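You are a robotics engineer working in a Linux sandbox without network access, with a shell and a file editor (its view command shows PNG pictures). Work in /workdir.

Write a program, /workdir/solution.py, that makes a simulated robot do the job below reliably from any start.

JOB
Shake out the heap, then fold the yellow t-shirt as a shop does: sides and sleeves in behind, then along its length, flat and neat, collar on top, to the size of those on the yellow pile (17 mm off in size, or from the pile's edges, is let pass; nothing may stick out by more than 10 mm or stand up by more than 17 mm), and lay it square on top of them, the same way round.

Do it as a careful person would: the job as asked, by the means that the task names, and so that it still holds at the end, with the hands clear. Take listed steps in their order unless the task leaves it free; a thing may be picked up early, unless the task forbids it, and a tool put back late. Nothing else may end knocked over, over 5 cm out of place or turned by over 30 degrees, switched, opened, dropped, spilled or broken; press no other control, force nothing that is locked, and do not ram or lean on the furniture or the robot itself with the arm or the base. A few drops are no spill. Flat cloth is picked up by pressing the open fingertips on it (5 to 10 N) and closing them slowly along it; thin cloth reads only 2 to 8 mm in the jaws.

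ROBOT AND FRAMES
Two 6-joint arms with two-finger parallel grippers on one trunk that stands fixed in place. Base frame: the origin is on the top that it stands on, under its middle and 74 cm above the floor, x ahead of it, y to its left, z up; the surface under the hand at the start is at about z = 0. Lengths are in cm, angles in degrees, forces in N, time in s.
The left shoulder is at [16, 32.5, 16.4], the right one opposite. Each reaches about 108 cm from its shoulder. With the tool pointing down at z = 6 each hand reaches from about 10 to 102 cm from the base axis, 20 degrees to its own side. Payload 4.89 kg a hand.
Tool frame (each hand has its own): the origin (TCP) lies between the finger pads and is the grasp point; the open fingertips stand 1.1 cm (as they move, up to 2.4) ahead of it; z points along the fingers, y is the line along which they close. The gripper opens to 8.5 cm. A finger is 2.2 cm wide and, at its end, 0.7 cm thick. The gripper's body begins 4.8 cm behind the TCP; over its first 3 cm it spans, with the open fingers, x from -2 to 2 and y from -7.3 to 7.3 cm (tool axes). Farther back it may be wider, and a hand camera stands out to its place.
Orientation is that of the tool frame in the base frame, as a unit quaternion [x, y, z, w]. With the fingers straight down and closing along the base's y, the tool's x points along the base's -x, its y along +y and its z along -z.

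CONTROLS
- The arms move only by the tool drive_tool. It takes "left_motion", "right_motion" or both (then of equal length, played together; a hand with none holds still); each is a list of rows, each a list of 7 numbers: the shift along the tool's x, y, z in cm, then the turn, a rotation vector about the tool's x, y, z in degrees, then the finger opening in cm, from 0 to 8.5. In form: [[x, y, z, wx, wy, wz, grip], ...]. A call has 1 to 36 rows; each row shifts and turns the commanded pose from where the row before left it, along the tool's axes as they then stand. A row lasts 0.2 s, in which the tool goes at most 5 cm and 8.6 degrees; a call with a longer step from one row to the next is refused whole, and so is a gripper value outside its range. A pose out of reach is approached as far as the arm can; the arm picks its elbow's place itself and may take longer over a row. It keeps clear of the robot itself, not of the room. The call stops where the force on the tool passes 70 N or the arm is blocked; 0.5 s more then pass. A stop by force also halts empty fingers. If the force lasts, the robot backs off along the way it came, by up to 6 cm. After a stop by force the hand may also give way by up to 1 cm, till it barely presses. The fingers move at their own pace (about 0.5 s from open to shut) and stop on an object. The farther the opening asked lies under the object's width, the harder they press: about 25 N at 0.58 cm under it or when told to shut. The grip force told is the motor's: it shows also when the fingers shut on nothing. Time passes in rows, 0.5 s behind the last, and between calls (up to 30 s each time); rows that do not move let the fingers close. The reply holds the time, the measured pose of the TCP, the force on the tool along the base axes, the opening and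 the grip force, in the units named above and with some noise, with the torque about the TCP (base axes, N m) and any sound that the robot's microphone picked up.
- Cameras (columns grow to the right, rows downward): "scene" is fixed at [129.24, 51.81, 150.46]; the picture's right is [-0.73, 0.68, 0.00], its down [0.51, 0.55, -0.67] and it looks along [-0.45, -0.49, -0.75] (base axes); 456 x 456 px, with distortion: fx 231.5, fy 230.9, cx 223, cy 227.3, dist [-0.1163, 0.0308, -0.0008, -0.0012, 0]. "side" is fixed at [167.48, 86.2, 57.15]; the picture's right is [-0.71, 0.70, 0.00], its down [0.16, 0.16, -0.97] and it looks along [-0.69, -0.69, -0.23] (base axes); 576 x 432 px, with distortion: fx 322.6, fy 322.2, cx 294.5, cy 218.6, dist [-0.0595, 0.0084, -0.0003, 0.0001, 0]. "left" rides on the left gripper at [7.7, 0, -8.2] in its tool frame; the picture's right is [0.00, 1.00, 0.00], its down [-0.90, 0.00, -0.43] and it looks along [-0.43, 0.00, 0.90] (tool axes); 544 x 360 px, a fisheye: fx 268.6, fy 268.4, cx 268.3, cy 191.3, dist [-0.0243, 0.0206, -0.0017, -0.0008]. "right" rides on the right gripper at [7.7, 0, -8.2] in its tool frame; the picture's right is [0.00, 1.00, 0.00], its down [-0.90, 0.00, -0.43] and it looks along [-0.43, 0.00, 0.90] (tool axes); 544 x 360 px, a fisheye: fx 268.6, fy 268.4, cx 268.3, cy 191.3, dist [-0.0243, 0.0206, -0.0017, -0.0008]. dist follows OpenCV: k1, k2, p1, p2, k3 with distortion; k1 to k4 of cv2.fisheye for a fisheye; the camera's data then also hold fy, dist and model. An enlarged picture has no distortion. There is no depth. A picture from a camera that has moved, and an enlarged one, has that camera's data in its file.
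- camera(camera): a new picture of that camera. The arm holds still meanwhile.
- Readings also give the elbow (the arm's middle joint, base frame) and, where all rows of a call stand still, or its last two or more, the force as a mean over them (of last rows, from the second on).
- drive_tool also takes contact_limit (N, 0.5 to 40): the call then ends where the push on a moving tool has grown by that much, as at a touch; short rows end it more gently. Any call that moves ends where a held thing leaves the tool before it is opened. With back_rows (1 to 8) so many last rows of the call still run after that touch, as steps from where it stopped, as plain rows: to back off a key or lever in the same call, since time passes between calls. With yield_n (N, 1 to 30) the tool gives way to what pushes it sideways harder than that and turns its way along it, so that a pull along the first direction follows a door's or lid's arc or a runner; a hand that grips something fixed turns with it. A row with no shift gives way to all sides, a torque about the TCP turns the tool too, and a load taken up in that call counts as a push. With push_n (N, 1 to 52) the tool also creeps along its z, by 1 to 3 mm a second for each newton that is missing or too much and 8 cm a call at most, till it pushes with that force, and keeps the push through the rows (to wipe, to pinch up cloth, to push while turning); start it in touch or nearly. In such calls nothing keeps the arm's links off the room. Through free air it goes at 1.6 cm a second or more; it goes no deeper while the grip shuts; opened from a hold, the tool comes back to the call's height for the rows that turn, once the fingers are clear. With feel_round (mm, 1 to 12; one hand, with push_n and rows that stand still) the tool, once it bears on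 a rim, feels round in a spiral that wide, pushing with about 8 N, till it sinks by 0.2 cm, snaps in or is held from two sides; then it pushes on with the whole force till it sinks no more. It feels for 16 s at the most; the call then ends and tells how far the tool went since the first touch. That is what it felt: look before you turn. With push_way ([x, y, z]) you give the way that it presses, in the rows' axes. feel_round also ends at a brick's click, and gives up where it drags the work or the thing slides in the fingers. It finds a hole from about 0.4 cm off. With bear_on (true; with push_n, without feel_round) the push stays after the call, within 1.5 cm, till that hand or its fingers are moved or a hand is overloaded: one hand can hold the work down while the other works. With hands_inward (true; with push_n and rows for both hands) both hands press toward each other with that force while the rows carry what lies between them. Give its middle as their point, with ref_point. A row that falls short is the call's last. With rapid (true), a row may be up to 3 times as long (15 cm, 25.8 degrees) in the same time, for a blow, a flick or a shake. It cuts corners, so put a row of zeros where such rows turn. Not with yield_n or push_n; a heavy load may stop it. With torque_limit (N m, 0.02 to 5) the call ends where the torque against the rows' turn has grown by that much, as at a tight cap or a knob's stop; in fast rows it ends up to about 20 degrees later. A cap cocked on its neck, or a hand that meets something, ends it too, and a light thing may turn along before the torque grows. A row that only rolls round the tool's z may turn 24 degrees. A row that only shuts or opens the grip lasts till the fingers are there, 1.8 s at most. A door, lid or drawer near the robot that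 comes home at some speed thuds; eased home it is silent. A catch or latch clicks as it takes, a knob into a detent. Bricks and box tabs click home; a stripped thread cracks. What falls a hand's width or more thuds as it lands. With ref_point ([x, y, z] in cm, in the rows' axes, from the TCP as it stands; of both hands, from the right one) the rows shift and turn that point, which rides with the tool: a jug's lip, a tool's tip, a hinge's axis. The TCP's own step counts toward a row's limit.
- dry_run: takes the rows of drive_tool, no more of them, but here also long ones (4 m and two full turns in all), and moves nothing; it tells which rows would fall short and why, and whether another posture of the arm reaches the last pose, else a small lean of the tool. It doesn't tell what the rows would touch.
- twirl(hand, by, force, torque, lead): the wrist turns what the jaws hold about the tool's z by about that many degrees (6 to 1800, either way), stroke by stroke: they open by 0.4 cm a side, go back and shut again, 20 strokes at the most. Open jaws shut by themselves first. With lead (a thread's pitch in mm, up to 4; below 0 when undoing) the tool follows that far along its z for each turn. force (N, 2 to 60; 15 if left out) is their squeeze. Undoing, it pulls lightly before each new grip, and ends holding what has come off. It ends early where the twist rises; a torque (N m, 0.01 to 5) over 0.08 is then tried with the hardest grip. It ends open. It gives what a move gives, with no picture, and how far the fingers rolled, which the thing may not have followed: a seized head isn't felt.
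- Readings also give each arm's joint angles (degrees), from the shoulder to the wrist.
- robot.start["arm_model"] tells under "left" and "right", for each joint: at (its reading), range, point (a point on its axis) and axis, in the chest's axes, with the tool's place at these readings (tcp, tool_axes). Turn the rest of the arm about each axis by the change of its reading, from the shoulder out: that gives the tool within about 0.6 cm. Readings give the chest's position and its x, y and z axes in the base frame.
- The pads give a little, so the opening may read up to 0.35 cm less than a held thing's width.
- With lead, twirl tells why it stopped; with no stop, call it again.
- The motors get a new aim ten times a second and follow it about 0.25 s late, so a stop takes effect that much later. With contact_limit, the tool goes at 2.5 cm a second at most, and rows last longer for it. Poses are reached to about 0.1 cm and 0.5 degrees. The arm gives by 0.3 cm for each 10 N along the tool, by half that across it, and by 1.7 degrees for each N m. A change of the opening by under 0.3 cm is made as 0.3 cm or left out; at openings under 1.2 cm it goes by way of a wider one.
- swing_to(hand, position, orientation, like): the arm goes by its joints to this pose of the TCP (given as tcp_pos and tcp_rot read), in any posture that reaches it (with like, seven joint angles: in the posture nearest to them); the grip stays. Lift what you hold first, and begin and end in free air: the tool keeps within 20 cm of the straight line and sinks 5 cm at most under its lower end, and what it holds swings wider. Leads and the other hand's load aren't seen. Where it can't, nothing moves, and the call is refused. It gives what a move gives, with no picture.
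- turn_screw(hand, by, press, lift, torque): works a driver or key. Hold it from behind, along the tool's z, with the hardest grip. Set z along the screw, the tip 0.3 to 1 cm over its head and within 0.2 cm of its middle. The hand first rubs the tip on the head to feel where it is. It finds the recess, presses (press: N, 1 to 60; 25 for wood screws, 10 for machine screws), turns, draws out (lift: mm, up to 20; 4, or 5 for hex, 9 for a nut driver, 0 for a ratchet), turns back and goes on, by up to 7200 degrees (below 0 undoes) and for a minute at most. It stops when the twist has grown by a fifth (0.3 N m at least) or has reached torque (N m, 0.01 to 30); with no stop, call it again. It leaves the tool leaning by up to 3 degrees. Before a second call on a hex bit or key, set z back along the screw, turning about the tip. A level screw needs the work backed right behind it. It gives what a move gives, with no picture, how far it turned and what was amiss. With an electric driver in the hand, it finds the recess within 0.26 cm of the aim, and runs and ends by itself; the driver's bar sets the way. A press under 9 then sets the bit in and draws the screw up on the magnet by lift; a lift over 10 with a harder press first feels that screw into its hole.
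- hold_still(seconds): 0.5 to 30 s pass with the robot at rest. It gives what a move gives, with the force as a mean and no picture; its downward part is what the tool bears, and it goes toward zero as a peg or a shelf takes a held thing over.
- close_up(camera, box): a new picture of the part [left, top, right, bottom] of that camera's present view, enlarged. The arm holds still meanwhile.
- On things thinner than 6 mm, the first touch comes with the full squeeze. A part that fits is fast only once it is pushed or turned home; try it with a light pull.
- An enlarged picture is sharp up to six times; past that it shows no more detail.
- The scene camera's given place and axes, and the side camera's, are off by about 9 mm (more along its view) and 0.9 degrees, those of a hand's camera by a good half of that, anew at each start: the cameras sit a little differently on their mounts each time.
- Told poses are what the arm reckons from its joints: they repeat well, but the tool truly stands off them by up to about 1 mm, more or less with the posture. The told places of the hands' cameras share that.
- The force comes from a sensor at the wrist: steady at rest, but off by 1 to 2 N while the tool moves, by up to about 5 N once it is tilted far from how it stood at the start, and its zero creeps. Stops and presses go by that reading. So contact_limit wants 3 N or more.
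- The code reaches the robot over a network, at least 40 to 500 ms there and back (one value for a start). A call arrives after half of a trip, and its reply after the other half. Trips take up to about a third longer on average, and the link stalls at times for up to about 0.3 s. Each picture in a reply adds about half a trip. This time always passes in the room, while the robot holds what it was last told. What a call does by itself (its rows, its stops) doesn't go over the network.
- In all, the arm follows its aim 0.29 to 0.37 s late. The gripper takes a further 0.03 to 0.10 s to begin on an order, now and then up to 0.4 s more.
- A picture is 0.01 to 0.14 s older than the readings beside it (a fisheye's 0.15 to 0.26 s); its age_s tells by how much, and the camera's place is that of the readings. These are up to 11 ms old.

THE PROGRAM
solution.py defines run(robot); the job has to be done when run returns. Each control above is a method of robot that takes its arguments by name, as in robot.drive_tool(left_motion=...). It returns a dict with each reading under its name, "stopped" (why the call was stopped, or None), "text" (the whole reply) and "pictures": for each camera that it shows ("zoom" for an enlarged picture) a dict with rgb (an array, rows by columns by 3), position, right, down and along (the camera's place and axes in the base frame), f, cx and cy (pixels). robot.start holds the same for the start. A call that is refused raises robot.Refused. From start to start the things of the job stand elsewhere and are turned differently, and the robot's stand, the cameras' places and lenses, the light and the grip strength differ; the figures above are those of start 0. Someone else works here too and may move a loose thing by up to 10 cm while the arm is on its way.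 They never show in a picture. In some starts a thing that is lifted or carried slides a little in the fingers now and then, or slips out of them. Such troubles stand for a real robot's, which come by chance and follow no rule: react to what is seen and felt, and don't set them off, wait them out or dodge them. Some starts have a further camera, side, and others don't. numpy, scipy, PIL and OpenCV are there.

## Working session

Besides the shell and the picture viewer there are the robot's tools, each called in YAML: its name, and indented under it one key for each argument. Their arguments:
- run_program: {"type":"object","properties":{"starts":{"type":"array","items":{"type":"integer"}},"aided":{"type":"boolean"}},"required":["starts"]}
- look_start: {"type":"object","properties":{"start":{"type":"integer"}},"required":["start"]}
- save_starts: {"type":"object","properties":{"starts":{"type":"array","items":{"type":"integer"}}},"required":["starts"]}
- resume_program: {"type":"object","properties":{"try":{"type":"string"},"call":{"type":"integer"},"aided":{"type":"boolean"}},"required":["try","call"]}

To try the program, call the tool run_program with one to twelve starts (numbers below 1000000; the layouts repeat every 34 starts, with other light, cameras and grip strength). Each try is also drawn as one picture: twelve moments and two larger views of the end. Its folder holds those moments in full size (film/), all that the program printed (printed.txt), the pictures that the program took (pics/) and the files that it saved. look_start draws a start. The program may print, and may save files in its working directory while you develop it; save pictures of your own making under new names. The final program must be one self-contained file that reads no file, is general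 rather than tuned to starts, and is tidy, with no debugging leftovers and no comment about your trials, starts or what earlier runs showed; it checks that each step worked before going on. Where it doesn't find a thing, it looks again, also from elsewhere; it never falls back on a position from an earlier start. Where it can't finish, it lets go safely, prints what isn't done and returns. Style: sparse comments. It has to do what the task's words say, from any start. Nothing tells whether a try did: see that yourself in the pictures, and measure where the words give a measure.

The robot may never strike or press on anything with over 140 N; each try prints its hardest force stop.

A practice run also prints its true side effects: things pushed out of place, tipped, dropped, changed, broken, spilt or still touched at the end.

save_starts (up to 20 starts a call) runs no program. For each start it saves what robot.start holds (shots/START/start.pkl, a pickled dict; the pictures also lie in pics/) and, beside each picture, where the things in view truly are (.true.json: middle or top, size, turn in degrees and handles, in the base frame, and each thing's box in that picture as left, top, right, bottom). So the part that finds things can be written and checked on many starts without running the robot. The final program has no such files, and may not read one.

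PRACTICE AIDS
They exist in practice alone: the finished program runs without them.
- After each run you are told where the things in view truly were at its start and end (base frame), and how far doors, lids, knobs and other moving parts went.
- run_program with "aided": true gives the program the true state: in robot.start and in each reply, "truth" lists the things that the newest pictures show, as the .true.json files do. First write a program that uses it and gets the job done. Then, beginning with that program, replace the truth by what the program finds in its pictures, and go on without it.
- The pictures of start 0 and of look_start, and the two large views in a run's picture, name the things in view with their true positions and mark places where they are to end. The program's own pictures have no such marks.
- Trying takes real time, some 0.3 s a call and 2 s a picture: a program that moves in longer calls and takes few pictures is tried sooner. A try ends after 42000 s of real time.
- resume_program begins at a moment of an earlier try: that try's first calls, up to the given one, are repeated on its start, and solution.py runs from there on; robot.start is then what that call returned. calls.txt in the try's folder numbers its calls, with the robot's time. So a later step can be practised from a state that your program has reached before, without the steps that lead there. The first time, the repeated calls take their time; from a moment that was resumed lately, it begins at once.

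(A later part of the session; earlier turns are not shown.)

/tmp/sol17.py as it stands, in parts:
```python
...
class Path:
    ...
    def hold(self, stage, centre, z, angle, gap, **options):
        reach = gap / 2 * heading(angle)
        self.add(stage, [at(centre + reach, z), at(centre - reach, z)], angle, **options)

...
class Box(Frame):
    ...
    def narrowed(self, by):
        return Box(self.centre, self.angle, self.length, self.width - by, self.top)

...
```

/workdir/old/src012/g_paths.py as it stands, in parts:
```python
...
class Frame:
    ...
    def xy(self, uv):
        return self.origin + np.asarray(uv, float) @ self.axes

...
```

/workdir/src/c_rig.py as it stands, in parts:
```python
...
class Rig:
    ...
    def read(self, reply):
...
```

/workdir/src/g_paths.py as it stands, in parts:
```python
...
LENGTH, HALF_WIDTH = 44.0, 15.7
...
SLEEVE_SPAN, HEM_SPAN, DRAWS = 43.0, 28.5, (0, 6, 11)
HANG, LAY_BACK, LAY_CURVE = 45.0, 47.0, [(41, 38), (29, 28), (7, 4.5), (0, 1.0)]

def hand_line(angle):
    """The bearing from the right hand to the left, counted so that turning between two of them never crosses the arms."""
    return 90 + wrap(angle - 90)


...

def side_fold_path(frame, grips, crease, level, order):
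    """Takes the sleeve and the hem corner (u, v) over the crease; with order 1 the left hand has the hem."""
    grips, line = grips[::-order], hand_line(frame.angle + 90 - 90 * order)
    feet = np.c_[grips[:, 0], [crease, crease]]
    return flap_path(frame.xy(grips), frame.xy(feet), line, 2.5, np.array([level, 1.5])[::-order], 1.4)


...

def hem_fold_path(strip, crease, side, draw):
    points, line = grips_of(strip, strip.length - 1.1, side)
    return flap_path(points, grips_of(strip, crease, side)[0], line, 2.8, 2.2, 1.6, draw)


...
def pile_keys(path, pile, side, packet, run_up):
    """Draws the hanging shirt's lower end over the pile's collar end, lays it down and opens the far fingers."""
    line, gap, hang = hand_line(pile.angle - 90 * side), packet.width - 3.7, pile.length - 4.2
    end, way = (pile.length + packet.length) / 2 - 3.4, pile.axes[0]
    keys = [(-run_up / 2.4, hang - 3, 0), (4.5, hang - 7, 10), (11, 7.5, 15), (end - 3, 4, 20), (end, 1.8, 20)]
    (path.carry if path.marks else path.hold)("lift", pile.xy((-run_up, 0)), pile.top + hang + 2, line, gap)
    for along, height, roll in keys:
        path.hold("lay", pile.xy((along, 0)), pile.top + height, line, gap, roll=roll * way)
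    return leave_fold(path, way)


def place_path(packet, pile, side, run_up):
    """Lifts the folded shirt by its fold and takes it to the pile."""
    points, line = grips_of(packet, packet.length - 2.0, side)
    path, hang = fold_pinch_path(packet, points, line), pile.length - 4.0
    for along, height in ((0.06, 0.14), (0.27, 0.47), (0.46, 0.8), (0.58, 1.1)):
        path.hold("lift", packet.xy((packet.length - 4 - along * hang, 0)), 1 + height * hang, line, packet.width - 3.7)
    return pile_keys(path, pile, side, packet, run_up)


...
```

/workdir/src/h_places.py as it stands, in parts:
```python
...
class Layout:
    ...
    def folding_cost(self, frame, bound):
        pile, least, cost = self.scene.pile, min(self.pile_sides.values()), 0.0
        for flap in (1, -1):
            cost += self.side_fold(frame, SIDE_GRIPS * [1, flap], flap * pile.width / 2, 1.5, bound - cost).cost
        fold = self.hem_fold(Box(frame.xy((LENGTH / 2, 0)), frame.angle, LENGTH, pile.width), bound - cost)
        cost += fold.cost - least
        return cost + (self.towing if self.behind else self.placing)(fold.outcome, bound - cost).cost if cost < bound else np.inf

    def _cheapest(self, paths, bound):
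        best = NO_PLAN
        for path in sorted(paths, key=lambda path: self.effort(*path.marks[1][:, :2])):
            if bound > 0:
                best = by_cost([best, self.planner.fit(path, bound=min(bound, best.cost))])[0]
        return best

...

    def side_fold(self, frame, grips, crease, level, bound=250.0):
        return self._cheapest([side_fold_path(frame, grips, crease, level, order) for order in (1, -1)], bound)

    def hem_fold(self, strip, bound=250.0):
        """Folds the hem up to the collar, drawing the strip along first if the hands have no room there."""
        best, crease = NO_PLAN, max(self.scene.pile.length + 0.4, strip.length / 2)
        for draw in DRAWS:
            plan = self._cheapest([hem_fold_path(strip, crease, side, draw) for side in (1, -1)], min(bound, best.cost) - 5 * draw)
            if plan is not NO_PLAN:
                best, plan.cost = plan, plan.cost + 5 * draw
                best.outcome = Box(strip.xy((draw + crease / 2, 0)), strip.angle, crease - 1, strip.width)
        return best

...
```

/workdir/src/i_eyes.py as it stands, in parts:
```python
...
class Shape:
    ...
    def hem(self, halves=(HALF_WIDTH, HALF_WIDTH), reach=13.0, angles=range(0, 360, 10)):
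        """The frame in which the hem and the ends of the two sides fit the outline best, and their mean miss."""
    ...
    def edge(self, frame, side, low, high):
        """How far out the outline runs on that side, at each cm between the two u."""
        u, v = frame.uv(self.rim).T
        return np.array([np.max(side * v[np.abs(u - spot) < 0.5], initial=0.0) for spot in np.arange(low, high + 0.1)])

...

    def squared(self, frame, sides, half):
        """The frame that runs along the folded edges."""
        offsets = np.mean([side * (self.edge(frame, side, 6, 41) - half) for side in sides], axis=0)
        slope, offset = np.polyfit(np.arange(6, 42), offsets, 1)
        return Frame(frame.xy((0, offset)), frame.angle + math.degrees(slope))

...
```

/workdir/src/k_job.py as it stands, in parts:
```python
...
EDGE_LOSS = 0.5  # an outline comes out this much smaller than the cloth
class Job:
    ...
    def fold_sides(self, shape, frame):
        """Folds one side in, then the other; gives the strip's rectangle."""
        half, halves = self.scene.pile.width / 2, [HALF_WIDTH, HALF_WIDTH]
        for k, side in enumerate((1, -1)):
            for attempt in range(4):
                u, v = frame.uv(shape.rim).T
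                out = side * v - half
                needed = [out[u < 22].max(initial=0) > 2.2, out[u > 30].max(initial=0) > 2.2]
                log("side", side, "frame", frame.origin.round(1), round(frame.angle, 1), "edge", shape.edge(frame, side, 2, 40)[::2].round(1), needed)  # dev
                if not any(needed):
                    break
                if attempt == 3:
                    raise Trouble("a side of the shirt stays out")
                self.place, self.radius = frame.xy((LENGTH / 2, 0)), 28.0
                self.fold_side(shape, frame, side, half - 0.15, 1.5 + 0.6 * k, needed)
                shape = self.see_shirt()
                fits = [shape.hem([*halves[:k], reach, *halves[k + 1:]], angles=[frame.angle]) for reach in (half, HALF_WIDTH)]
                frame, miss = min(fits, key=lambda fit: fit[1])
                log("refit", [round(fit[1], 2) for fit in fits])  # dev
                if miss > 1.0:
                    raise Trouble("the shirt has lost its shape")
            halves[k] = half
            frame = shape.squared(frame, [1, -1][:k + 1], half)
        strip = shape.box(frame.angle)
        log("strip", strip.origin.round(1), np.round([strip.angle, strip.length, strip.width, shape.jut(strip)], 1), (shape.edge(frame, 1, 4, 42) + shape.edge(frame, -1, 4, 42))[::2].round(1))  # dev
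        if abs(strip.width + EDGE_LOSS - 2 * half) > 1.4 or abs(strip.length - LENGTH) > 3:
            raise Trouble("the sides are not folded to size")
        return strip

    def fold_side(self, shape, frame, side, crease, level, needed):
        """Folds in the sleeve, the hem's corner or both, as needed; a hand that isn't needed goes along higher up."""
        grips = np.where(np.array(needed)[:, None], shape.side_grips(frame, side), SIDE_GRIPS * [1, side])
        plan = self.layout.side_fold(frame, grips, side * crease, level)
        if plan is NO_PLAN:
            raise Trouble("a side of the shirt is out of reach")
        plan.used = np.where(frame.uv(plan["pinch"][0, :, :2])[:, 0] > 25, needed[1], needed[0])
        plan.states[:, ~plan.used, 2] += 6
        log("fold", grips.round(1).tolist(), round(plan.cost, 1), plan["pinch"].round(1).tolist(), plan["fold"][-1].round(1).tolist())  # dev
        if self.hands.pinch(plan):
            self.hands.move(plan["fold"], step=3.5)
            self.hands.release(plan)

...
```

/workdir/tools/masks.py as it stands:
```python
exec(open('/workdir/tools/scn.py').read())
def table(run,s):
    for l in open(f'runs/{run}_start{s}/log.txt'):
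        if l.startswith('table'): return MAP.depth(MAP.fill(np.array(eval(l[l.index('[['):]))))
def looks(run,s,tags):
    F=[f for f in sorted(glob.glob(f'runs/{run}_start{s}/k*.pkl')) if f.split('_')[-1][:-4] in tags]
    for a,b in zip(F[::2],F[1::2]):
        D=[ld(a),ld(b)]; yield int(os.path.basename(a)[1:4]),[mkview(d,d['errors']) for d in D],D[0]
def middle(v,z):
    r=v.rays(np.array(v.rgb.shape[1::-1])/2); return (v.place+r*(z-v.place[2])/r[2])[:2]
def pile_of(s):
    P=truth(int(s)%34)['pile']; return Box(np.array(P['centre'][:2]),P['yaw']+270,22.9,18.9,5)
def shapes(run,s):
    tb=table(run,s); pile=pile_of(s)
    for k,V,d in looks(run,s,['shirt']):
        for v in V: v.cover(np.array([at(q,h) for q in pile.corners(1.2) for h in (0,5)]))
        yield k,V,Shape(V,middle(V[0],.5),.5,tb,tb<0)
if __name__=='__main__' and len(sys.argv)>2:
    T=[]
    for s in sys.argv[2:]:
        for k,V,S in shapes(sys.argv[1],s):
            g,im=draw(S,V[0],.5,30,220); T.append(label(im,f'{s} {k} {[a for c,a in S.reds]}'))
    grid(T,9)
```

```bash
cd /workdir; export OMP_NUM_THREADS=1; python /tmp/skew.py 017 2>&1 | head -60; cat /tmp/top3.py
```

```text
017 11 W18.8 side+1 turn    4 table hem v [-3.4  5. ] neck -0.2 | pile hem v [-5.1  5.6] u [4.1 5.3] neck [ 1.4 -2.1] w 0.92 0.85 jut 1.57 [-1.26 -1.54]
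017 14 W18.4 side+1 turn   16 table hem v [-5.   2.9] neck -0.9 | pile hem v [-5.8  3.6] u [4.8 5.5] neck [ 1.5 -2. ] w 0.84 0.72 jut 1.27 [-1.01 -1.21]
017 15 W18.4 side+1 turn   41 table hem v [-4.4  5.9] neck -0.6 | pile hem v [-6.3  3.8] u [4.6 6.6] neck [ 0.7 -1.2] w 0.69 0.72 jut 1.24 [-2.2  -0.81]
017 19 W17.6 side+1 turn    7 table hem v [-2.5  3. ] neck 0.8 | pile hem v [-3.9  5.4] u [2.5 2.5] neck [-0.4  0.4] w 0.88 0.85 jut 0.62 [-2.65 -0.04]
017 20 W17.5 side+1 turn   41 table hem v [-1.8  2.4] neck 0.5 | pile hem v [-5.7  3.4] u [5.6 4.6] neck [ 0.8 -0.1] w 0.77 0.79 jut 0.87 [-0.95 -0.42]
017 25 W18.9 side+1 turn   12 table hem v [-3.3  4.1] neck 0.5 | pile hem v [-6.1  3.2] u [5.  6.2] neck [ 0.7 -0.3] w 0.88 0.75 jut 1.41 [-1.53 -0.62]
017 28 W19.5 side+1 turn   63 table hem v [-9.5  6.4] neck -0.5 | pile hem v [-10.2   8.5] u [6.3 3.7] neck [ 1.  -1.4] w 0.84 0.8 jut 2.21 [-1.54 -0.95]
017  4 W18.3 side+1 turn  116 table hem v [-3.2  4.3] neck -0.3 | pile hem v [-5.5  9.6] u [4.3 4.2] neck [0.4 0.1] w 0.79 0.72 jut 3.48 [-1.41  0.42]
017  8 W18.6 side-1 turn  -73 table hem v [-7.1  3.2] neck -0.4 | pile hem v [-6.7  5.6] u [5.5 3.2] neck [ 0.8 -1.2] w 0.84 0.76 jut 0.79 [-1.3  -0.51]
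import sys; ARGS=sys.argv[1:]; sys.argv=sys.argv[:1]
exec(open('/workdir/tools/masks.py').read())
log=lambda *a:None
run=ARGS[0]; T=[]
for s in ARGS[1:]:
    tb=table(run,s); P=pile_of(s); pile=None
    for k,V,d in looks(run,s,['pile']):
        if dist(middle(V[0],5),P.centre)<12:
            c=pile.centre if pile else P.centre; pile=as_pile(V,c,tb) or pile
    for k,V,d in list(looks(run,s,['final']))[:1]:
        t=[t for t in d['truth'] if t['name']=='yellow t-shirt'][0]
        class GG(Grid):
            def points(self,z=0.0):
                uv=Grid.points(self)[...,:2]; return np.dstack([pile.xy(uv),z+0*uv[...,0]])
        gg=GG((11.4,0),16,0.1); H=relief(V,gg,np.arange(2,16,.25))
        print(s,k,{a:t[a] for a in t if a not in('box','name')}); print('   pile',pile.centre.round(2),round(pile.angle,1),'true',P.centre,P.angle, 'corners uv',P.uv(np.array(t['own_corners'])[:,:2]).round(1).tolist(), P.uv(t['neck'][:2]).round(1))
        im=cv2.remap(V[0].rgb,V[0].pixels(gg.points(7)).astype('f4'),None,1)
        hm=cv2.applyColorMap(np.clip((H-4.5)*255/5,0,255).astype('u1'),cv2.COLORMAP_JET)[...,::-1].copy()
        for I in (im,hm): cv2.polylines(I,[gg.cells(pile.uv(P.corners())).round().astype('i4')],True,(0,0,255) if I is im else (255,255,255))
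        T+=[label(im,f"{s} top {t['top_z']}"),hm]
grid(T,6)
```

```bash
cd /workdir; export OMP_NUM_THREADS=1; python /tmp/top3.py 017 11 14 15 19 20 25 28 4 8 2>&1 | cut -c1-330
```

```text
11 30 {'centre': [32.0, -49.3, 6.3], 'corners': [[44.5, -55.2, 5.7], [41.4, -38.4, 5.4], [22.3, -41.7, 6.7], [24.1, -59.2, 7.2]], 'top_z': 8.7, 'own_corners': [[40.4, -43.6, 5.5], [40.2, -54.4, 6.6], [33.8, -45.9, 6.6], [35.4, -52.0, 6.2]], 'lies_open': 0.28, 'neck': [43.3, -46.3, 5.1]}
   pile [ 33.61 -49.38] 185.6 true [ 34.  -49.7] 185.0 corners uv [[4.5, -5.5], [5.7, 5.2], [11.3, -3.8], [10.3, 2.4]] [ 1.9 -2.6]
14 32 {'centre': [33.3, -50.7, 6.4], 'corners': [[47.4, -52.0, 5.6], [38.9, -37.5, 5.6], [21.8, -46.8, 7.4], [29.1, -62.5, 7.4]], 'top_z': 8.6, 'own_corners': [[38.7, -42.0, 5.5], [42.0, -50.9, 5.8], [35.0, -51.4, 6.8], [38.8, -53.2, 7.3]], 'lies_open': 0.27, 'neck': [43.3, -44.1, 5.1]}
   pile [ 35.26 -50.01] 204.7 true [ 35.7 -50.1] 204.0 corners uv [[5.4, -6.2], [6.0, 3.3], [12.6, 0.9], [9.9, 4.1]] [ 2.1 -2.4]
15 44 {'centre': [26.3, -14.3, 6.3], 'corners': [[29.1, 0.0, 5.1], [13.8, -14.0, 6.9], [24.5, -27.1, 7.0], [40.9, -12.9, 5.7]], 'top_z': 8.6, 'own_corners': [[29.3, -4.3, 5.5], [34.1, -13.4, 5.7], [27.9, -11.6, 5.7], [31.6, -15.7, 7.3]], 'lies_open': 0.29, 'neck': [35.6, -5.8, 5.1]}
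   pile [ 28.07 -13.4 ] 218.7 true [ 28.2 -13.3] 218.0 corners uv [[5.0, -6.4], [6.9, 3.7], [10.6, -1.5], [10.2, 4.0]] [ 1.  -1.4]
19 13 {'centre': [35.0, -1.7, 1.3], 'corners': [[51.9, -22.5, 0.5], [29.5, 20.6, 0.2], [20.4, -1.1, 1.1], [50.3, -22.3, 1.0]], 'top_z': 5.3, 'own_corners': [[28.8, 2.0, 4.7], [30.0, 1.0, 0.1], [28.8, 19.3, 0.3], [49.7, -22.0, 0.7]], 'lies_open': 0.4, 'neck': [34.7, -2.6, 3.7]}
   pile [ 47.27 -46.29] 153.4 true [ 47.6 -46.6] 153.0 corners uv [[50.3, -34.8], [48.7, -34.4], [58.1, -50.2], [20.7, -22.9]] [ 42.9 -33.3]
20 36 {'centre': [15.6, -8.2, 6.3], 'corners': [[29.7, -5.6, 5.3], [16.6, 6.1, 5.4], [4.1, -9.6, 7.8], [16.1, -20.6, 6.8]], 'top_z': 8.7, 'own_corners': [[17.2, 0.8, 5.6], [24.4, -4.8, 5.4], [14.1, -3.2, 6.7], [23.0, -8.5, 7.4]], 'lies_open': 0.27, 'neck': [24.5, 0.4, 5.1]}
   pile [17.22 -7.37] 226.0 true [17.5 -7.4] 225.0 corners uv [[5.9, -6.0], [4.7, 3.0], [10.9, -5.4], [8.3, 4.7]] [ 1.  -0.6]
25 30 {'centre': [28.7, -49.4, 6.4], 'corners': [[43.0, -52.6, 5.4], [35.6, -36.5, 5.3], [17.4, -45.1, 6.9], [22.3, -60.8, 6.4]], 'top_z': 8.4, 'own_corners': [[34.4, -41.0, 5.9], [36.3, -50.2, 5.4], [28.6, -45.9, 6.2], [34.3, -51.9, 7.7]], 'lies_open': 0.29, 'neck': [40.3, -45.1, 5.1]}
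   pile [ 30.49 -48.84] 199.1 true [ 30.7 -48.8] 198.0 corners uv [[5.5, -6.3], [6.6, 3.1], [12.6, -3.4], [9.0, 4.1]] [ 1.2 -0.6]
28 32 {'centre': [3.1, -19.7, 6.4], 'corners': [[14.6, -28.6, 6.1], [13.6, -10.2, 5.2], [-7.2, -11.2, 7.2], [-5.3, -29.1, 6.8]], 'top_z': 8.7, 'own_corners': [[9.4, -9.5, 4.1], [12.4, -28.1, 5.7], [6.2, -26.4, 6.7], [3.4, -14.7, 6.7]], 'lies_open': 0.3, 'neck': [14.8, -18.1, 5.1]}
   pile [  4.45 -19.75] 181.2 true [  4.5 -20. ] 180 corners uv [[6.6, -10.5], [3.5, 8.1], [9.8, 6.4], [12.5, -5.3]] [ 1.1 -1.9]
4 34 {'centre': [36.1, 38.9, 6.1], 'corners': [[33.1, 54.0, 5.2], [21.9, 36.6, 6.1], [40.3, 26.4, 7.9], [48.1, 40.4, 7.3]], 'top_z': 8.6, 'own_corners': [[25.8, 37.1, 5.4], [32.9, 50.4, 5.3], [30.1, 43.9, 5.9], [36.1, 44.3, 6.5]], 'lies_open': 0.3, 'neck': [25.0, 43.9, 5.1]}
   pile [34.74 38.42] 331.1 true [34.4 38.4] 330.0 corners uv [[4.7, -5.4], [4.2, 9.6], [5.0, 2.6], [10.0, 6.0]] [0.6 0.1]
8 40 {'centre': [41.6, 30.6, 6.3], 'corners': [[31.4, 40.7, 5.7], [28.7, 24.9, 5.5], [49.4, 20.4, 6.9], [52.3, 37.8, 6.5]], 'top_z': 8.4, 'own_corners': [[33.3, 25.5, 5.5], [33.1, 38.0, 6.0], [37.1, 26.3, 7.2], [39.4, 32.3, 6.9]], 'lies_open': 0.28, 'neck': [29.6, 31.8, 5.1]}
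   pile [40.17 31.11] 349.9 true [39.8 30.9] 349.0 corners uv [[6.1, -6.5], [3.5, 5.7], [9.7, -5.0], [10.8, 1.3]] [ 1.3 -1.1]
```

View /workdir/view/g.png

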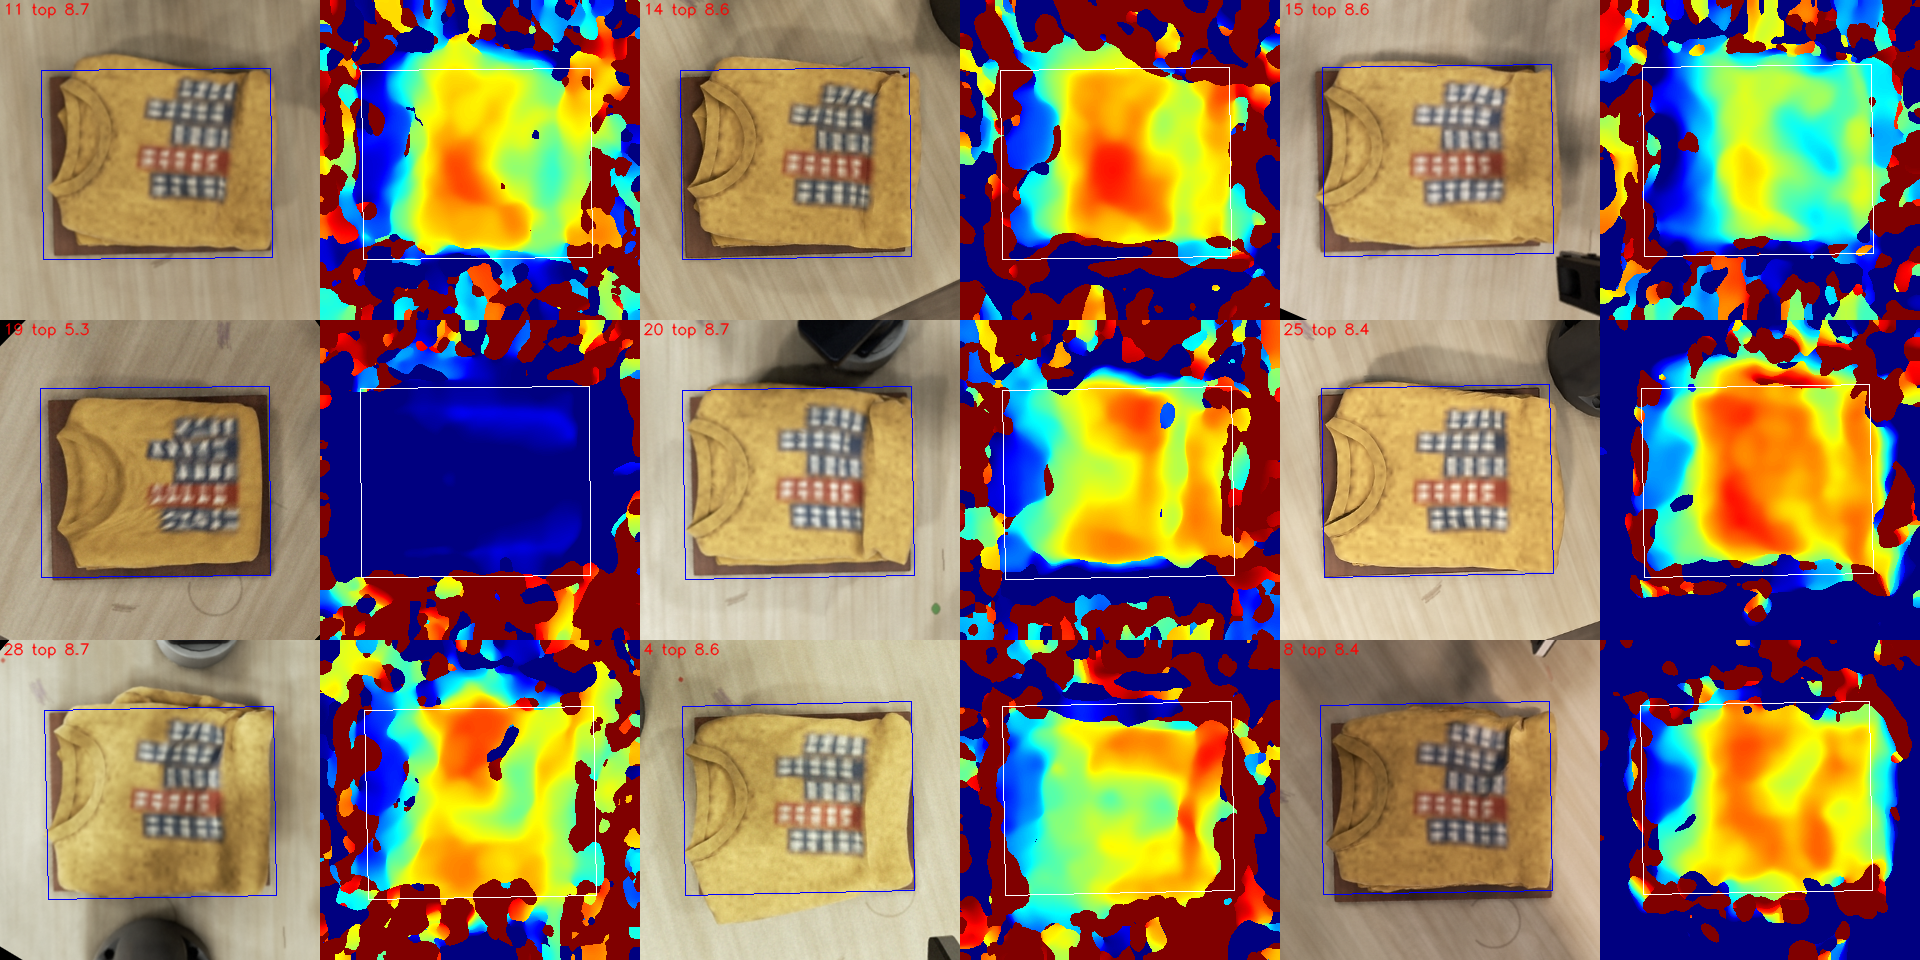

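```bash
cd /workdir; python - <<'E'
import re
def sub(f,a,b):
    s=open(f).read(); assert s.count(a)==1,(f,a,s.count(a)); open(f,'w').write(s.replace(a,b))
g='src/g_paths.py'
sub(g,'''def side_fold_path(frame, grips, crease, level, order):
    """Takes the sleeve and the hem corner (u, v) over the crease; with order 1 the left hand has the hem."""
    grips, line = grips[::-order], hand_line(frame.angle + 90 - 90 * order)
    feet = np.c_[grips[:, 0], [crease, crease]]
''','''def crease_at(u, width):
    """Where a side is folded for that width; the strip narrows toward the hem, which spreads again when it hangs."""
    return width / 2 + 0.45 - 0.035 * u


def side_fold_path(frame, grips, width, level, order):
    """Takes the sleeve and the hem corner (u, v) over the crease; with order 1 the left hand has the hem."""
    grips, line = grips[::-order], hand_line(frame.angle + 90 - 90 * order)
    feet = np.c_[grips[:, 0], np.sign(grips[:, 1]) * crease_at(grips[:, 0], width)]
''')
sub(g,'''def hem_fold_path(strip, crease, side, draw):
    points, line''','''def hem_fold_path(strip, crease, side, draw):
    strip = strip.narrowed(1.1)
    points, line''')
sub(g,'''    keys = [(-run_up / 2.4, hang - 3, 0), (4.5, hang - 7, 10), (11, 7.5, 15), (end - 3, 4, 20), (end, 1.8, 20)]
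    (path.carry if path.marks else path.hold)("lift", pile.xy((-run_up, 0)), pile.top + hang + 2, line, gap)
    for along, height, roll in keys:
        path.hold("lay", pile.xy((along, 0)), pile.top + height, line, gap, roll=roll * way)
''','''    keys = [(-run_up, hang + 2, 0), (-run_up / 2.4, hang - 3, 0), (4.5, hang - 7, 10), (11, 7.5, 15), (end - 3, 4, 20), (end, 1.8, 20)]
    (path.carry if path.marks else path.hold)("lift", pile.xy((-run_up, LOPSIDED)), pile.top + hang + 5, line, gap)
    for along, height, roll in keys:
        path.hold("lay", pile.xy((along, LOPSIDED * min(1, 1.1 - along / 22))), pile.top + height, line, gap, roll=roll * way)
''')
sub(g,'''(0.46, 0.8), (0.58, 1.1)):''','''(0.46, 0.8), (0.58, 1.1), (0.6, 1.3)):''')
sub(g,'''HANG, LAY_BACK, LAY_CURVE''','''LOPSIDED = 0.7  # the folded shirt hangs this much toward one side
HANG, LAY_BACK, LAY_CURVE''')
h='src/h_places.py'
sub(h,"SIDE_GRIPS * [1, flap], flap * pile.width / 2, 1.5, bound - cost)","SIDE_GRIPS * [1, flap], 1.5, bound - cost)")
sub(h,'''    def side_fold(self, frame, grips, crease, level, bound=250.0):
        return self._cheapest([side_fold_path(frame, grips, crease, level, order) for order in (1, -1)], bound)''','''    def side_fold(self, frame, grips, level, bound=250.0):
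        return self._cheapest([side_fold_path(frame, grips, self.scene.pile.width, level, order) for order in (1, -1)], bound)''')
sub(h,"frame.angle, LENGTH, pile.width), bound - cost)","frame.angle, LENGTH, pile.width - 0.8), bound - cost)")
sub(h,"crease - 1, strip.width)","crease - 1, strip.width + 0.6)")
k='src/k_job.py'
sub(k,'''        half, halves = self.scene.pile.width / 2, [HALF_WIDTH, HALF_WIDTH]
''','''        width, halves = self.scene.pile.width, [HALF_WIDTH, HALF_WIDTH]
        half = crease_at(LENGTH - 6, width)
''')
sub(k,"out = side * v - half\n","out = side * v - crease_at(u, width)\n")
sub(k,"self.fold_side(shape, frame, side, half - 0.15, 1.5 + 0.6 * k, needed)","self.fold_side(shape, frame, side, 1.5 + 0.6 * k, needed)")
sub(k,"[1, -1][:k + 1], half)","[1, -1][:k + 1], width)")
sub(k,"if abs(strip.width + EDGE_LOSS - 2 * half) > 1.4","if abs(strip.width + EDGE_LOSS - 2 * crease_at(LENGTH / 2, width)) > 1.4")
sub(k,"def fold_side(self, shape, frame, side, crease, level, needed):","def fold_side(self, shape, frame, side, level, needed):")
sub(k,"self.layout.side_fold(frame, grips, side * crease, level)","self.layout.side_fold(frame, grips, level)")
e='src/i_eyes.py'
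sub(e,'''    def squared(self, frame, sides, half):
        """The frame that runs along the folded edges."""
        offsets = np.mean([side * (self.edge(frame, side, 6, 41) - half) for side in sides], axis=0)
        slope, offset = np.polyfit(np.arange(6, 42), offsets, 1)
''','''    def squared(self, frame, sides, width):
        """The frame in which the folded edges lie as they should."""
        u = np.arange(6, 42)
        offsets = np.mean([side * (self.edge(frame, side, u[0], u[-1]) - crease_at(u, width) - 0.15) for side in sides], axis=0)
        slope, offset = np.polyfit(u, offsets, 1)
''')
E
cat tools/scn.py; cat /tmp/lay2.py; cat /tmp/allfake.sh; cat tools/masks.py
```

```text
exec(open('/workdir/tools/lib.py').read())
TB=ld('/tmp/TB.pkl');TH=ld('/tmp/TH.pkl')
HANDSET={28:dict(centre=[4.5,-20,4],yaw=-90),32:dict(centre=[10.5,-21,4],yaw=-108)}
def truth(s):
    T={'pile':HANDSET[s]} if s in HANDSET else {}
    for f in glob.glob(f'/workdir/shots/{s}/pics/*.true.json'):
        for t in json.load(open(f))['things']:
            if t['name']=='yellow t-shirt': T['shirt']=t
            if t['name']=='folded yellow t-shirt' and t['centre'][2]>3: T['pile']=t
    return T
def scene_of(s):
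    T=truth(s); st=ld(f'/workdir/shots/{s}/start.pkl')
    class R: start=st
    rig=Rig(R); c=np.array(T['shirt']['centre'][:2])
    k=min(SURVEYS,key=lambda k:dist(truth(k)['shirt']['centre'][:2],c))
    p=T['pile']; sc=Scene(rig,MAP.fill(TB[k]),TH[k][1],Box(np.array(p["centre"][:2]),p["yaw"]+270,22.9,18.9,5.0))
    return rig,sc,T
def show(pl,rig):
    if pl.states is None: return 'none'
    L=pl.states[...,4:6]; n=np.linalg.norm(L,axis=-1)
    return 'cost %.1f tw %s pinch %s max %s end %s room %.1f'%(pl.cost,pl.twists,L[1].round().tolist(),n.max(0).round(),L[-4].round().tolist(),rig.room(densify(pl.states)).min())
def parts(arm,st):
    rot=rotations(st); j,l,r=arm.solve(st[:3],rot)
    own=segment_gaps(l[:3],l[5:])-LINK_RADII[:3,None]-LINK_RADII[5:]
    hand=segment_gaps(l[4:5],l[8:])-LINK_RADII[4]-LINK_RADII[8:]
    mast=segment_gaps(MAST,l[2:])-MAST_RADII[:,None]-LINK_RADII[2:]
    a=np.unravel_index(own.argmin(),own.shape); m=np.unravel_index(mast.argmin(),mast.shape)
    return 'r%.1f j%s own%d-%d %.1f hand %.1f mast%d-%d %.1f'%(r,j.round().astype(int),a[0],a[1]+5,own.min(),hand.min(),m[0],m[1]+2,mast.min()),l
def explain(rig,pl):
    for st,g in zip(pl.states,pl.stages):
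        a,b=parts(rig.arms[0],st[0]),parts(rig.arms[1],st[1]); G=segment_gaps(a[1],b[1])-LINK_RADII[:,None]-LINK_RADII
        print(g,st[0,:6].round().astype(int),a[0],'|',st[1,:6].round().astype(int),b[0],'| gap %.1f'%G.min(),[int(x) for x in np.unravel_index(G.argmin(),G.shape)])
def loose(pl,path,twists=FLIPS):
    """best plan regardless of clearance"""
    coarse=np.broadcast_to(LEANS,(len(path.marks),*LEANS.shape)); best=None
    for pair in twists:
        cost,chain=pl.together([pl.options(i,path,pair[i],coarse) for i in (0,1)],1e9)
        fine=[pl.options(i,path,pair[i],LEANS[chain[i]][:,None]+NUDGES) for i in (0,1)]; cost,chain=pl.together(fine,1e9)
        st=np.stack([side[0][np.arange(len(p)),p] for side,p in zip(fine,chain)],1)
        if best is None or cost<best.cost: best=Plan(cost,st,path.stages,pair)
    return best
exec(open('/workdir/tools/scn.py').read())
log=lambda *a:print(*a,flush=True)
for s in map(int,sys.argv[1:]):
    rig,sc,T=scene_of(s); t=time.time(); print('==',s)
    try: L=Layout(Planner(rig,sc))
    except Trouble as e: print(e)
    print('time',time.time()-t,flush=True)
#!/bin/bash
# usage: allfake.sh SOL starts...
export OMP_NUM_THREADS=1 SOL=$1; shift; cd /workdir; mkdir -p /tmp/fake
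printf "%s\n" "$@" | xargs -P 2 -I{} sh -c 'timeout 2400 python tools/sim.py {} > /tmp/fake/{}.txt 2>&1'
exec(open('/workdir/tools/scn.py').read())
def table(run,s):
    for l in open(f'runs/{run}_start{s}/log.txt'):
        if l.startswith('table'): return MAP.depth(MAP.fill(np.array(eval(l[l.index('[['):]))))
def looks(run,s,tags):
    F=[f for f in sorted(glob.glob(f'runs/{run}_start{s}/k*.pkl')) if f.split('_')[-1][:-4] in tags]
    for a,b in zip(F[::2],F[1::2]):
        D=[ld(a),ld(b)]; yield int(os.path.basename(a)[1:4]),[mkview(d,d['errors']) for d in D],D[0]
def middle(v,z):
    r=v.rays(np.array(v.rgb.shape[1::-1])/2); return (v.place+r*(z-v.place[2])/r[2])[:2]
def pile_of(s):
    P=truth(int(s)%34)['pile']; return Box(np.array(P['centre'][:2]),P['yaw']+270,22.9,18.9,5)
def shapes(run,s):
    tb=table(run,s); pile=pile_of(s)
    for k,V,d in looks(run,s,['shirt']):
        for v in V: v.cover(np.array([at(q,h) for q in pile.corners(1.2) for h in (0,5)]))
        yield k,V,Shape(V,middle(V[0],.5),.5,tb,tb<0)
if __name__=='__main__' and len(sys.argv)>2:
    T=[]
    for s in sys.argv[2:]:
        for k,V,S in shapes(sys.argv[1],s):
            g,im=draw(S,V[0],.5,30,220); T.append(label(im,f'{s} {k} {[a for c,a in S.reds]}'))
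    grid(T,9)
```

```bash
cd /workdir; for s in 8 12 7 32; do echo "=== $s"; grep -v "^press\|^moved\|^released\|^    [0-9]\|^pinched\|^stretched\|^shaken\|^as_pile\|^yellow" runs/017_start$s/log.txt | cut -c1-420 | head -42; done
```

```text
=== 8
start 8
calibration 3293 2881 62 0.0008 [ 0.11  0.24  0.14  0.13 -0.65  0.32  0.04 -0.09 -0.55 -0.27 -0.72  0.21]
table 218.21777115657363 [[6.0, -60.0], [90.0, 25.0], [33.0, 81.0], [-51.0, -4.0]]
pile [39.95 31.01] [349.9   22.65  18.75   4.97   3.54]
layout False 120.0 {1: (np.float64(9.26568382293614), 6.0, 0.0), -1: (np.float64(0.6379816914697857), 6.0, 0.0)} 
  folding {1: [([23.0, -22.0], -120, 1, 37.4), ([15.0, -29.0], -120, 1, 57.3)], -1: [([15.0, -24.0], -120, -1, 56.4)]} 
  opening [([11.0, 3.0], 165, -1, 13.9), ([14.0, 1.0], 135, -1, 16.3), ([11.0, -8.0], -165, -1, 19.5), ([33.0, 16.0], 75, 1, 21.1), ([33.0, 16.0], 75, -1, 21.7), ([9.0, -4.0], 165, -1, 21.9), ([41.0, 19.0], 75, 1, 22.3), ([36.0, 7.0], 60, 1, 40.0), ([38.0, -17.0], -60, 1, 67.8), ([34.0, 7.0], 60, -1, 77.4)] 
  lines [([71.0, 23.0], 45, 1, 0.2), ([43.0, -16.0], -45, 1, 0.2), ([78.0, 31.0], 45, 1, 0.4), ([59.0, 8.0], 15, 1, 0.5), ([59.0, 8.0], 15, 1, 0.5), ([52.0, 6.0], 30, 1, 0.5), ([63.0, 16.0], 45, 1, 0.5), ([-14.0, -20.0], 180, 1, 0.6), ([34.0, -12.0], 15, 1, 0.8), ([43.0, -16.0], -45, 1, 0.9)]
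shape [10.9 18.1] area 289 cut 0.0 red []
hem [-25.9   9.4] 367.1 miss 1.4 red side 0.0
plan tips 38.2 (180, 90) lay [41. 19.] 75 1 pinch [[[9.2, 7.6, 2.4, 255.4, 1.3, 4.8, 0.0], [15.5, 28.1, 2.3, 345.4, 38.7, -10.1, 0.0]]]
gap 46.2
shape [35.6  4.7] area 979 cut 0.061 red [([39.9, 15.7], np.float64(23.9))]
shape [35.4  4.7] area 968 cut 0.055 red [([39.7, 15.4], np.float64(25.2))]
hem [44.1 31.9] 251.7 miss 0.19 red side 2.9664529630061276
   tucked 7.3 top 11.6 reach 24.6 -23.4
   armpits [np.float64(19.0), np.float64(18.8)]
plan tips 20.3 (180, 0) lay [11.  3.] 165 -1 pinch [[[19.4, 25.5, 2.4, 123.3, 5.5, -8.4, 0.0], [44.6, -12.9, 2.4, 123.3, 5.5, -8.4, 0.0]]]
gap 51.0
shape [22.7  1.8] area 940 cut 0.0 red [([23.2, 4.8], np.float64(30.0))]
hem [-6.1  0.9] 0.7 miss 0.72 red side 1.7762671117102022
   armpits [np.float64(35.6), np.float64(20.3)]
plan tips 24.4 (180, 0) lay [14.  1.] 135 -1 pinch [[[15.2, 26.5, 2.5, 118.2, 11.8, -22.0, 0.0], [36.6, -13.4, 2.4, 118.2, 4.7, -8.8, 0.0]]]
gap 49.6
shape [24.6 -5.6] area 992 cut 0.062 red []
shape [24.6 -5.6] area 996 cut 0.061 red []
hem [ 5.3 15. ] 312.7 miss 0.21 red side 0.0
   tucked 8.8 top 12.5 reach 22.8 -24.2
   armpits [np.float64(18.8), np.float64(20.0)]
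plan hem 43.5 (180, 0) lay [ 23. -22.] -120 1 pinch [[[44.0, -6.6, 2.4, 44.1, 7.2, 7.0, 0.0], [24.0, -26.0, 2.4, 44.1, 7.2, 7.0, 0.0]]]
gap 29.8
shape [32.5 -5.6] area 1351 cut 0.0 red []
hem [44.1 14.3] 239.9 miss 0.07 red side 0.0
   tucked 1.4 top 0.9 reach 19.9 -20.8
sleeves [23, 35]
tugs {(): 200.0, (-7, 7): np.float64(-64.50615897741824), (4.5, -4.5): np.float64(-42.58989784231021), (-4.5, 4.5): np.float64(-40.91615251067057)}
shape [25.  -1.5] area 1419 cut 0.094 red []
shape [24.9 -1.6] area 1415 cut 0.1 red []
sleeves [70, 55] [36.4 17.7] 238.2 0.31 expected [37.2 18.4]
shape [31.7 -7.2] area 1430 cut 0.0 red []
sleeves [64, 70] [42.4 12.3] 241.7 0.23 expected [43.3 13.4]
side 1 frame [42.4 12.3] 241.7 edge [ 6.9 11.2 16.5 20.6 23.  22.8 22.2 21.6 21.  20.  16.4 16.2 16.  15.9
=== 12
start 12
calibration 3300 2214 41 0.0009 [ 0.22 -0.05  0.34 -0.18 -0.17 -0.32 -0.55 -0.09 -0.15  0.58  0.31 -0.26]
table 214.61943864781762 [[10.0, -62.0], [67.0, -5.0], [-18.0, 80.0], [-75.0, 23.0]]
pile [22.  -8.2] [222.54  22.87  18.86   4.7    3.5 ]
layout True 300.0 {1: (np.float64(2.5927739505665754), 6.0, 0.0), -1: (np.float64(3.28151398043351), 6.0, 0.0)} 
  folding {1: [([-14.0, 6.0], -45, 1, 54.3), ([-13.0, 10.0], -30, 1, 57.1), ([-16.0, 8.0], -30, 1, 58.8), ([-16.0, 13.0], -30, 1, 60.3), ([-18.0, 10.0], -30, 1, 63.7)], -1: []} 
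  opening [([-48.0, 39.0], 120, -1, 32.6), ([-51.0, 37.0], 120, -1, 32.9), ([-46.0, 42.0], 120, -1, 34.0), ([-43.0, 44.0], 120, -1, 39.1), ([-21.0, 6.0], -30, 1, 40.7), ([-53.0, 36.0], 135, -1, 44.3), ([-51.0, 38.0], 135, -1, 44.5), ([-21.0, 17.0], -15, 1, 45.2), ([-26.0, 27.0], 60, -1, 47.2), ([-53.0, 41.0], 135, -1, 48.7)] 
  lines [([-53.0, 9.0], -135, 1, 0.1), ([-36.0, -1.0], -105, 1, 0.5), ([-54.0, 18.0], 180, 1, 0.5), ([-46.0, 13.0], 135, 1, 1.0), ([-62.0, 19.0], -150, 1, 1.0), ([-9.0, 14.0], -15, 1, 1.1), ([-51.0, 18.0], 135, 1, 1.1), ([-44.0, 7.0], -165, 1, 1.2), ([-60.0, 23.0], 180, 1, 1.3), ([-41.0, 8.0], 135, 1, 1.4)]
shape [ 4. 16.] area 284 cut 0.0 red []
hem [ -2.1 -20.6] 87.4 miss 1.39 red side 0.0
plan line 0.3 (0, 0) lay [-53.   9.] -135 1 pinch [[[-6.3, 19.1, 2.5, -225.0, 10.6, -10.6, 0.0], [42.0, -42.0, 30.4, 0.0, 0.0, 0.0, 8.5]]]
shape [-33.9  23.5] area 542 cut 0.0 red [([-40.8, 23.0], np.float64(24.1))]
hem [-59.9  49. ] 319.5 miss 0.96 red side -9.442660616865647
plan tips 42.7 (0, 0) lay [-48.  39.] 120 -1 pinch [[[-17.3, 33.0, 2.4, -143.1, -8.0, -6.0, 0.0], [-52.5, 6.6, 2.4, 36.9, -8.0, -6.0, 0.0]]]
gap 50.9
shape [-42.4  32.8] area 804 cut 0.0 red [([-50.1, 29.6], np.float64(24.2))]
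hem [-72.6  28.5] 8.2 miss 0.75 red side -1.6540414583539147
   armpits [np.float64(46.9), np.float64(0.0)]
plan tips 52.0 (0, 60) lay [-51.  37.] 120 -1 pinch [[[-65.0, 30.6, 2.4, -15.6, 0.0, 0.0, 0.0], [-29.0, 19.8, 2.4, 224.4, -25.0, -24.5, 0.0]]]
gap 43.5
shape [-41.3  29.3] area 940 cut 0.0 red [([-46.5, 39.1], np.float64(23.7))]
hem [-59.7  51.8] 308.4 miss 0.16 red side 4.670084895341083
   tucked 6.7 top 12.6 reach 25.4 -23.8
   armpits [np.float64(21.2), np.float64(20.9)]
plan tips 46.9 (30, 0) lay [-46.  42.] 120 -1 pinch [[[-29.4, 52.7, 2.5, -78.0, 4.1, -19.6, 0.0], [-43.7, 9.3, 2.4, 72.0, -3.1, -9.5, 0.0]]]
gap 51.3
BUDGET
=== 7
start 7
calibration 2681 2147 80 0.0009 [ 0.04  0.38 -1.28 -0.18 -0.27  0.58  0.25 -0.72  0.62 -0.37 -0.35 -0.2 ]
table 191.07619493445236 [[5.0, -60.0], [90.0, 24.0], [33.0, 81.0], [-51.0, -4.0]]
pile [41.58 36.74] [303.84  22.81  18.95   4.94   3.45]
layout False 120.0 {1: (np.float64(8.019776613395985), 6.0, 0.0), -1: (np.float64(1.6454065978235144), 6.0, 0.0)} 
  folding {1: [([15.0, -27.0], -120, 1, 37.9), ([20.0, -21.0], -105, 1, 38.9), ([25.0, 14.0], 90, 1, 41.1), ([18.0, 21.0], 105, 1, 43.4)], -1: [([27.0, -19.0], -90, -1, 37.0), ([25.0, 14.0], 90, -1, 38.2), ([18.0, -22.0], -120, -1, 51.6), ([18.0, 19.0], 120, -1, 56.6)]} 
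  opening [([11.0, 3.0], 165, -1, 3.8), ([13.0, 1.0], 150, -1, 4.9), ([41.0, 14.0], 60, 1, 8.1), ([19.0, 6.0], 165, -1, 8.1), ([13.0, -6.0], -150, -1, 8.2), ([12.0, -2.0], 135, -1, 9.2), ([11.0, -8.0], -165, -1, 9.8), ([8.0, 1.0], -150, -1, 10.4), ([35.0, 22.0], 90, 1, 11.2), ([30.0, 17.0], 90, 1, 20.1)] 
  lines [([54.0, 8.0], 30, 1, 0.0), ([62.0, 16.0], 30, 1, 0.0), ([59.0, 13.0], 30, 1, 0.0), ([67.0, 18.0], 30, 1, 0.0), ([71.0, 26.0], 45, 1, 0.0), ([58.0, 13.0], 45, 1, 0.0), ([66.0, 18.0], 45, 1, 0.1), ([54.0, 8.0], 30, 1, 0.1), ([76.0, 31.0], 45, 1, 0.2), ([43.0, -16.0], -45, 1, 0.2)]
shape [11.  18.1] area 292 cut 0.0 red []
hem [-25.7   9.4] 7.0 miss 1.39 red side 0.0
plan tips 22.8 (180, 240) lay [11.  3.] 165 -1 pinch [[[9.2, 27.4, 2.4, 90.0, -0.0, -30.0, 0.0], [10.3, 6.8, 2.2, 330.0, 39.0, -22.5, 0.0]]]
AGAIN the shirt slipped out of a hand
set down [ True False] [[63.5, 16.4, 47.3, 74.7, 2.4, 9.9, 0.0], [50.1, -33.1, 47.5, -105.2, -2.9, -10.0, 0.0]] [ 29. -16.] -135
clear pile 0.0
shape [44.   0.9] area 508 cut 0.0 red [([38.0, 1.8], np.float64(16.5))]
hem [14.1 22.8] 313.3 miss 0.94 red side 1.9219663890320349
plan tips 7.6 (0, 0) lay [13.  1.] 150 -1 pinch [[[61.0, 12.0, 2.4, -133.2, 6.8, 7.3, 0.0], [32.8, -18.0, 2.4, 46.8, -6.8, -7.3, 0.0]]]
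gap 50.1
shape [23.9 -5. ] area 920 cut 0.0 red [([19.7, -11.7], np.float64(10.6))]
hem [ 3.  14.9] 315.3 miss 0.78 red side -7.755000765615774
   armpits [np.float64(21.4), np.float64(35.1)]
plan tips 11.3 (0, 300) lay [19.  6.] 165 -1 pinch [[[43.5, -4.1, 2.4, -160.2, 9.4, 3.4, 0.0], [2.2, -18.8, 2.5, 319.8, -11.5, 9.7, 0.0]]]
gap 49.3
shape [30.2  4. ] area 1009 cut 0.0 red []
hem [ 4.2 15.4] 336.1 miss 0.26 red side 0.0
   tucked 7.7 top 9.7 reach 23.2 -23.1
   armpits [np.float64(18.2), np.float64(21.4)]
plan hem 40.4 (180, 0) lay [ 15. -27.] -120 1 pinch [[[49.3, 10.7, 2.4, 65.4, 4.2, 9.1, 0.0], [37.5, -15.1, 2.4, 65.4, -4.2, -9.1, 0.0]]]
gap 30.2
shape [ 24.  -19.4] area 1215 cut 0.108 red []
shape [ 23.9 -19.2] area 1219 cut 0.11 red []
hem [ 19.9 -43.3] 80.6 miss 0.88 red side 0.0
plan tips 14.1 (300, 90) lay [13. -6.] -150 -1 pinch [[[14.6, 0.6, 2.4, 221.6, 7.5, 6.6, 0.0], [23.6, -41.1, 2.5, 191.6, 24.5, 5.0, 0.0]]]
gap 50.7
BUDGET
=== 32
start 32
calibration 4650 3100 30 0.0006 [ 0.27  0.31  0.63 -0.1  -0.39  0.15  0.   -0.12  0.67  0.07 -0.07 -0.61]
table 199.85595731139182 [[-36.0, -52.0], [44.0, -52.0], [44.0, 69.0], [-36.0, 69.0]]
pile [ 10.29 -20.04] [161.41  22.54  18.28   5.48   3.23]
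layout False 300.0 {1: (np.float64(5.4468172249777425), 6.0, 0.0), -1: (np.float64(24.762798018209317), 6.0, 0.0)} 
  folding {1: [([30.0, -1.0], -75, 1, 158.1), ([27.0, -4.0], -75, 1, 287.1)], -1: [([30.0, -1.0], -75, -1, 148.0), ([27.0, -4.0], -75, -1, 272.9)]} 
  opening [([14.0, -2.0], -120, -1, 54.5), ([19.0, 31.0], 105, 1, 58.0), ([22.0, 29.0], 105, 1, 60.9), ([22.0, 34.0], 105, 1, 85.5), ([17.0, 29.0], 105, 1, 92.7), ([12.0, -3.0], -135, -1, 108.6), ([-1.0, 41.0], 135, -1, 113.7), ([14.0, -2.0], -120, 1, 113.9), ([12.0, -3.0], -135, 1, 128.6), ([-5.0, 3.0], -90, -1, 139.1)] 
  lines [([-24.0, 20.0], 180, 1, 0.3), ([-32.0, 20.0], 180, 1, 0.3), ([-17.0, 20.0], 180, 1, 0.5), ([34.0, 12.0], -15, 1, 0.8), ([19.0, 14.0], -15, 1, 0.8), ([27.0, 20.0], 0, 1, 0.9), ([-27.0, 36.0], 150, 1, 1.2), ([24.0, 6.0], -30, 1, 1.5), ([34.0, 12.0], -15, 1, 3.9), ([24.0, 6.0], -30, 1, 4.3)]
shape [14.6  9.7] area 288 cut 0.0 red []
hem [45.4 30.2] 220.8 miss 1.39 red side 0.0
plan tips 75.6 (300, 0) lay [14. -2.] -120 -1 pinch [[[8.3, 18.4, 2.5, 241.3, -7.2, -13.2, 0.0], [19.6, 0.1, 2.4, 121.3, 5.2, -8.5, 0.0]]]
gap 49.3
shape [20.9  9.3] area 970 cut 0.091 red [([14.4, -2.2], np.float64(8.7))]
shape [21.1  9.3] area 961 cut 0.123 red [([14.5, -1.9], np.float64(8.8))]
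hem [  5.3 -15. ] 57.2 miss 0.21 red side -1.4652635457421936
   tucked 7.5 top 13.4 reach 23.1 -24.0
   armpits [np.float64(20.7), np.float64(20.9)]
plan hem 234.6 (180, 0) lay [30. -1.] -75 1 pinch [[[16.5, 28.1, 2.5, 147.3, 16.8, -10.8, 0.0], [40.3, 12.9, 2.4, 147.3, 8.4, -5.4, 0.0]]]
gap 31.4
shape [26.6 14.2] area 1254 cut 0.0 red []
hem [17.9 37. ] 286.9 miss 0.27 red side 0.0
   tucked 8.0 top 1.3 reach 23.1 -18.8
   armpits [np.float64(18.0), np.float64(21.4)]
plan hem 216.5 (0, 180) lay [30. -1.] -75 -1 pinch [[[16.8, -8.3, 2.4, 20.0, 0.0, 0.0, 0.0], [42.6, 1.1, 2.4, 380.0, 9.4, 3.4, 0.0]]]
AGAIN the shirt slipped out of a hand
set down [ True False] [[1.7, 40.3, 46.3, 15.0, -51.0, -10.4, 0.0], [32.0, 46.2, 46.3, 15.2, 7.1, -52.8, 0.0]] [34. 12.] -15
clear pile 0.0
shape [12.6 17.1] area 529 cut 0.0 red []
hem [ -6.6 -14. ] 59.5 miss 0.9 red side 0.0
plan tips 88.2 (30, 0) lay [14. -2.] -120 -1 pinch [[[-4.2, 22.5, 2.5, 12.3, -24.4, -5.3, 0.0], [33.8, 10.6, 2.4, 162.3, 9.5, -3.0, 0.0]]]
gap 44.5
shape [16.   8.9] area 987 cut 0.153 red [([13.3, 10.4], np.float64(25.6))]
shape [16.   9.1] area 984 cut 0.159 red [([13.4, 10.5], np.float64(26.3))]
hem [  8.1 -18.4] 73.5 miss 0.72 red side 1.5638998845681547
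   armpits [np.float64(36.8), np.float64(22.3)]
plan tips 97.8 (330, 0) lay [14. -2.] -120 -1 pinch [[[-9.0, 11.6, 2.5, 338.5, -18.6, 7.3, 0.0], [34.2, 17.9, 2.4, 188.5, 9.9, 1.5, 0.0]]]
gap 47.3
BUDGET
```

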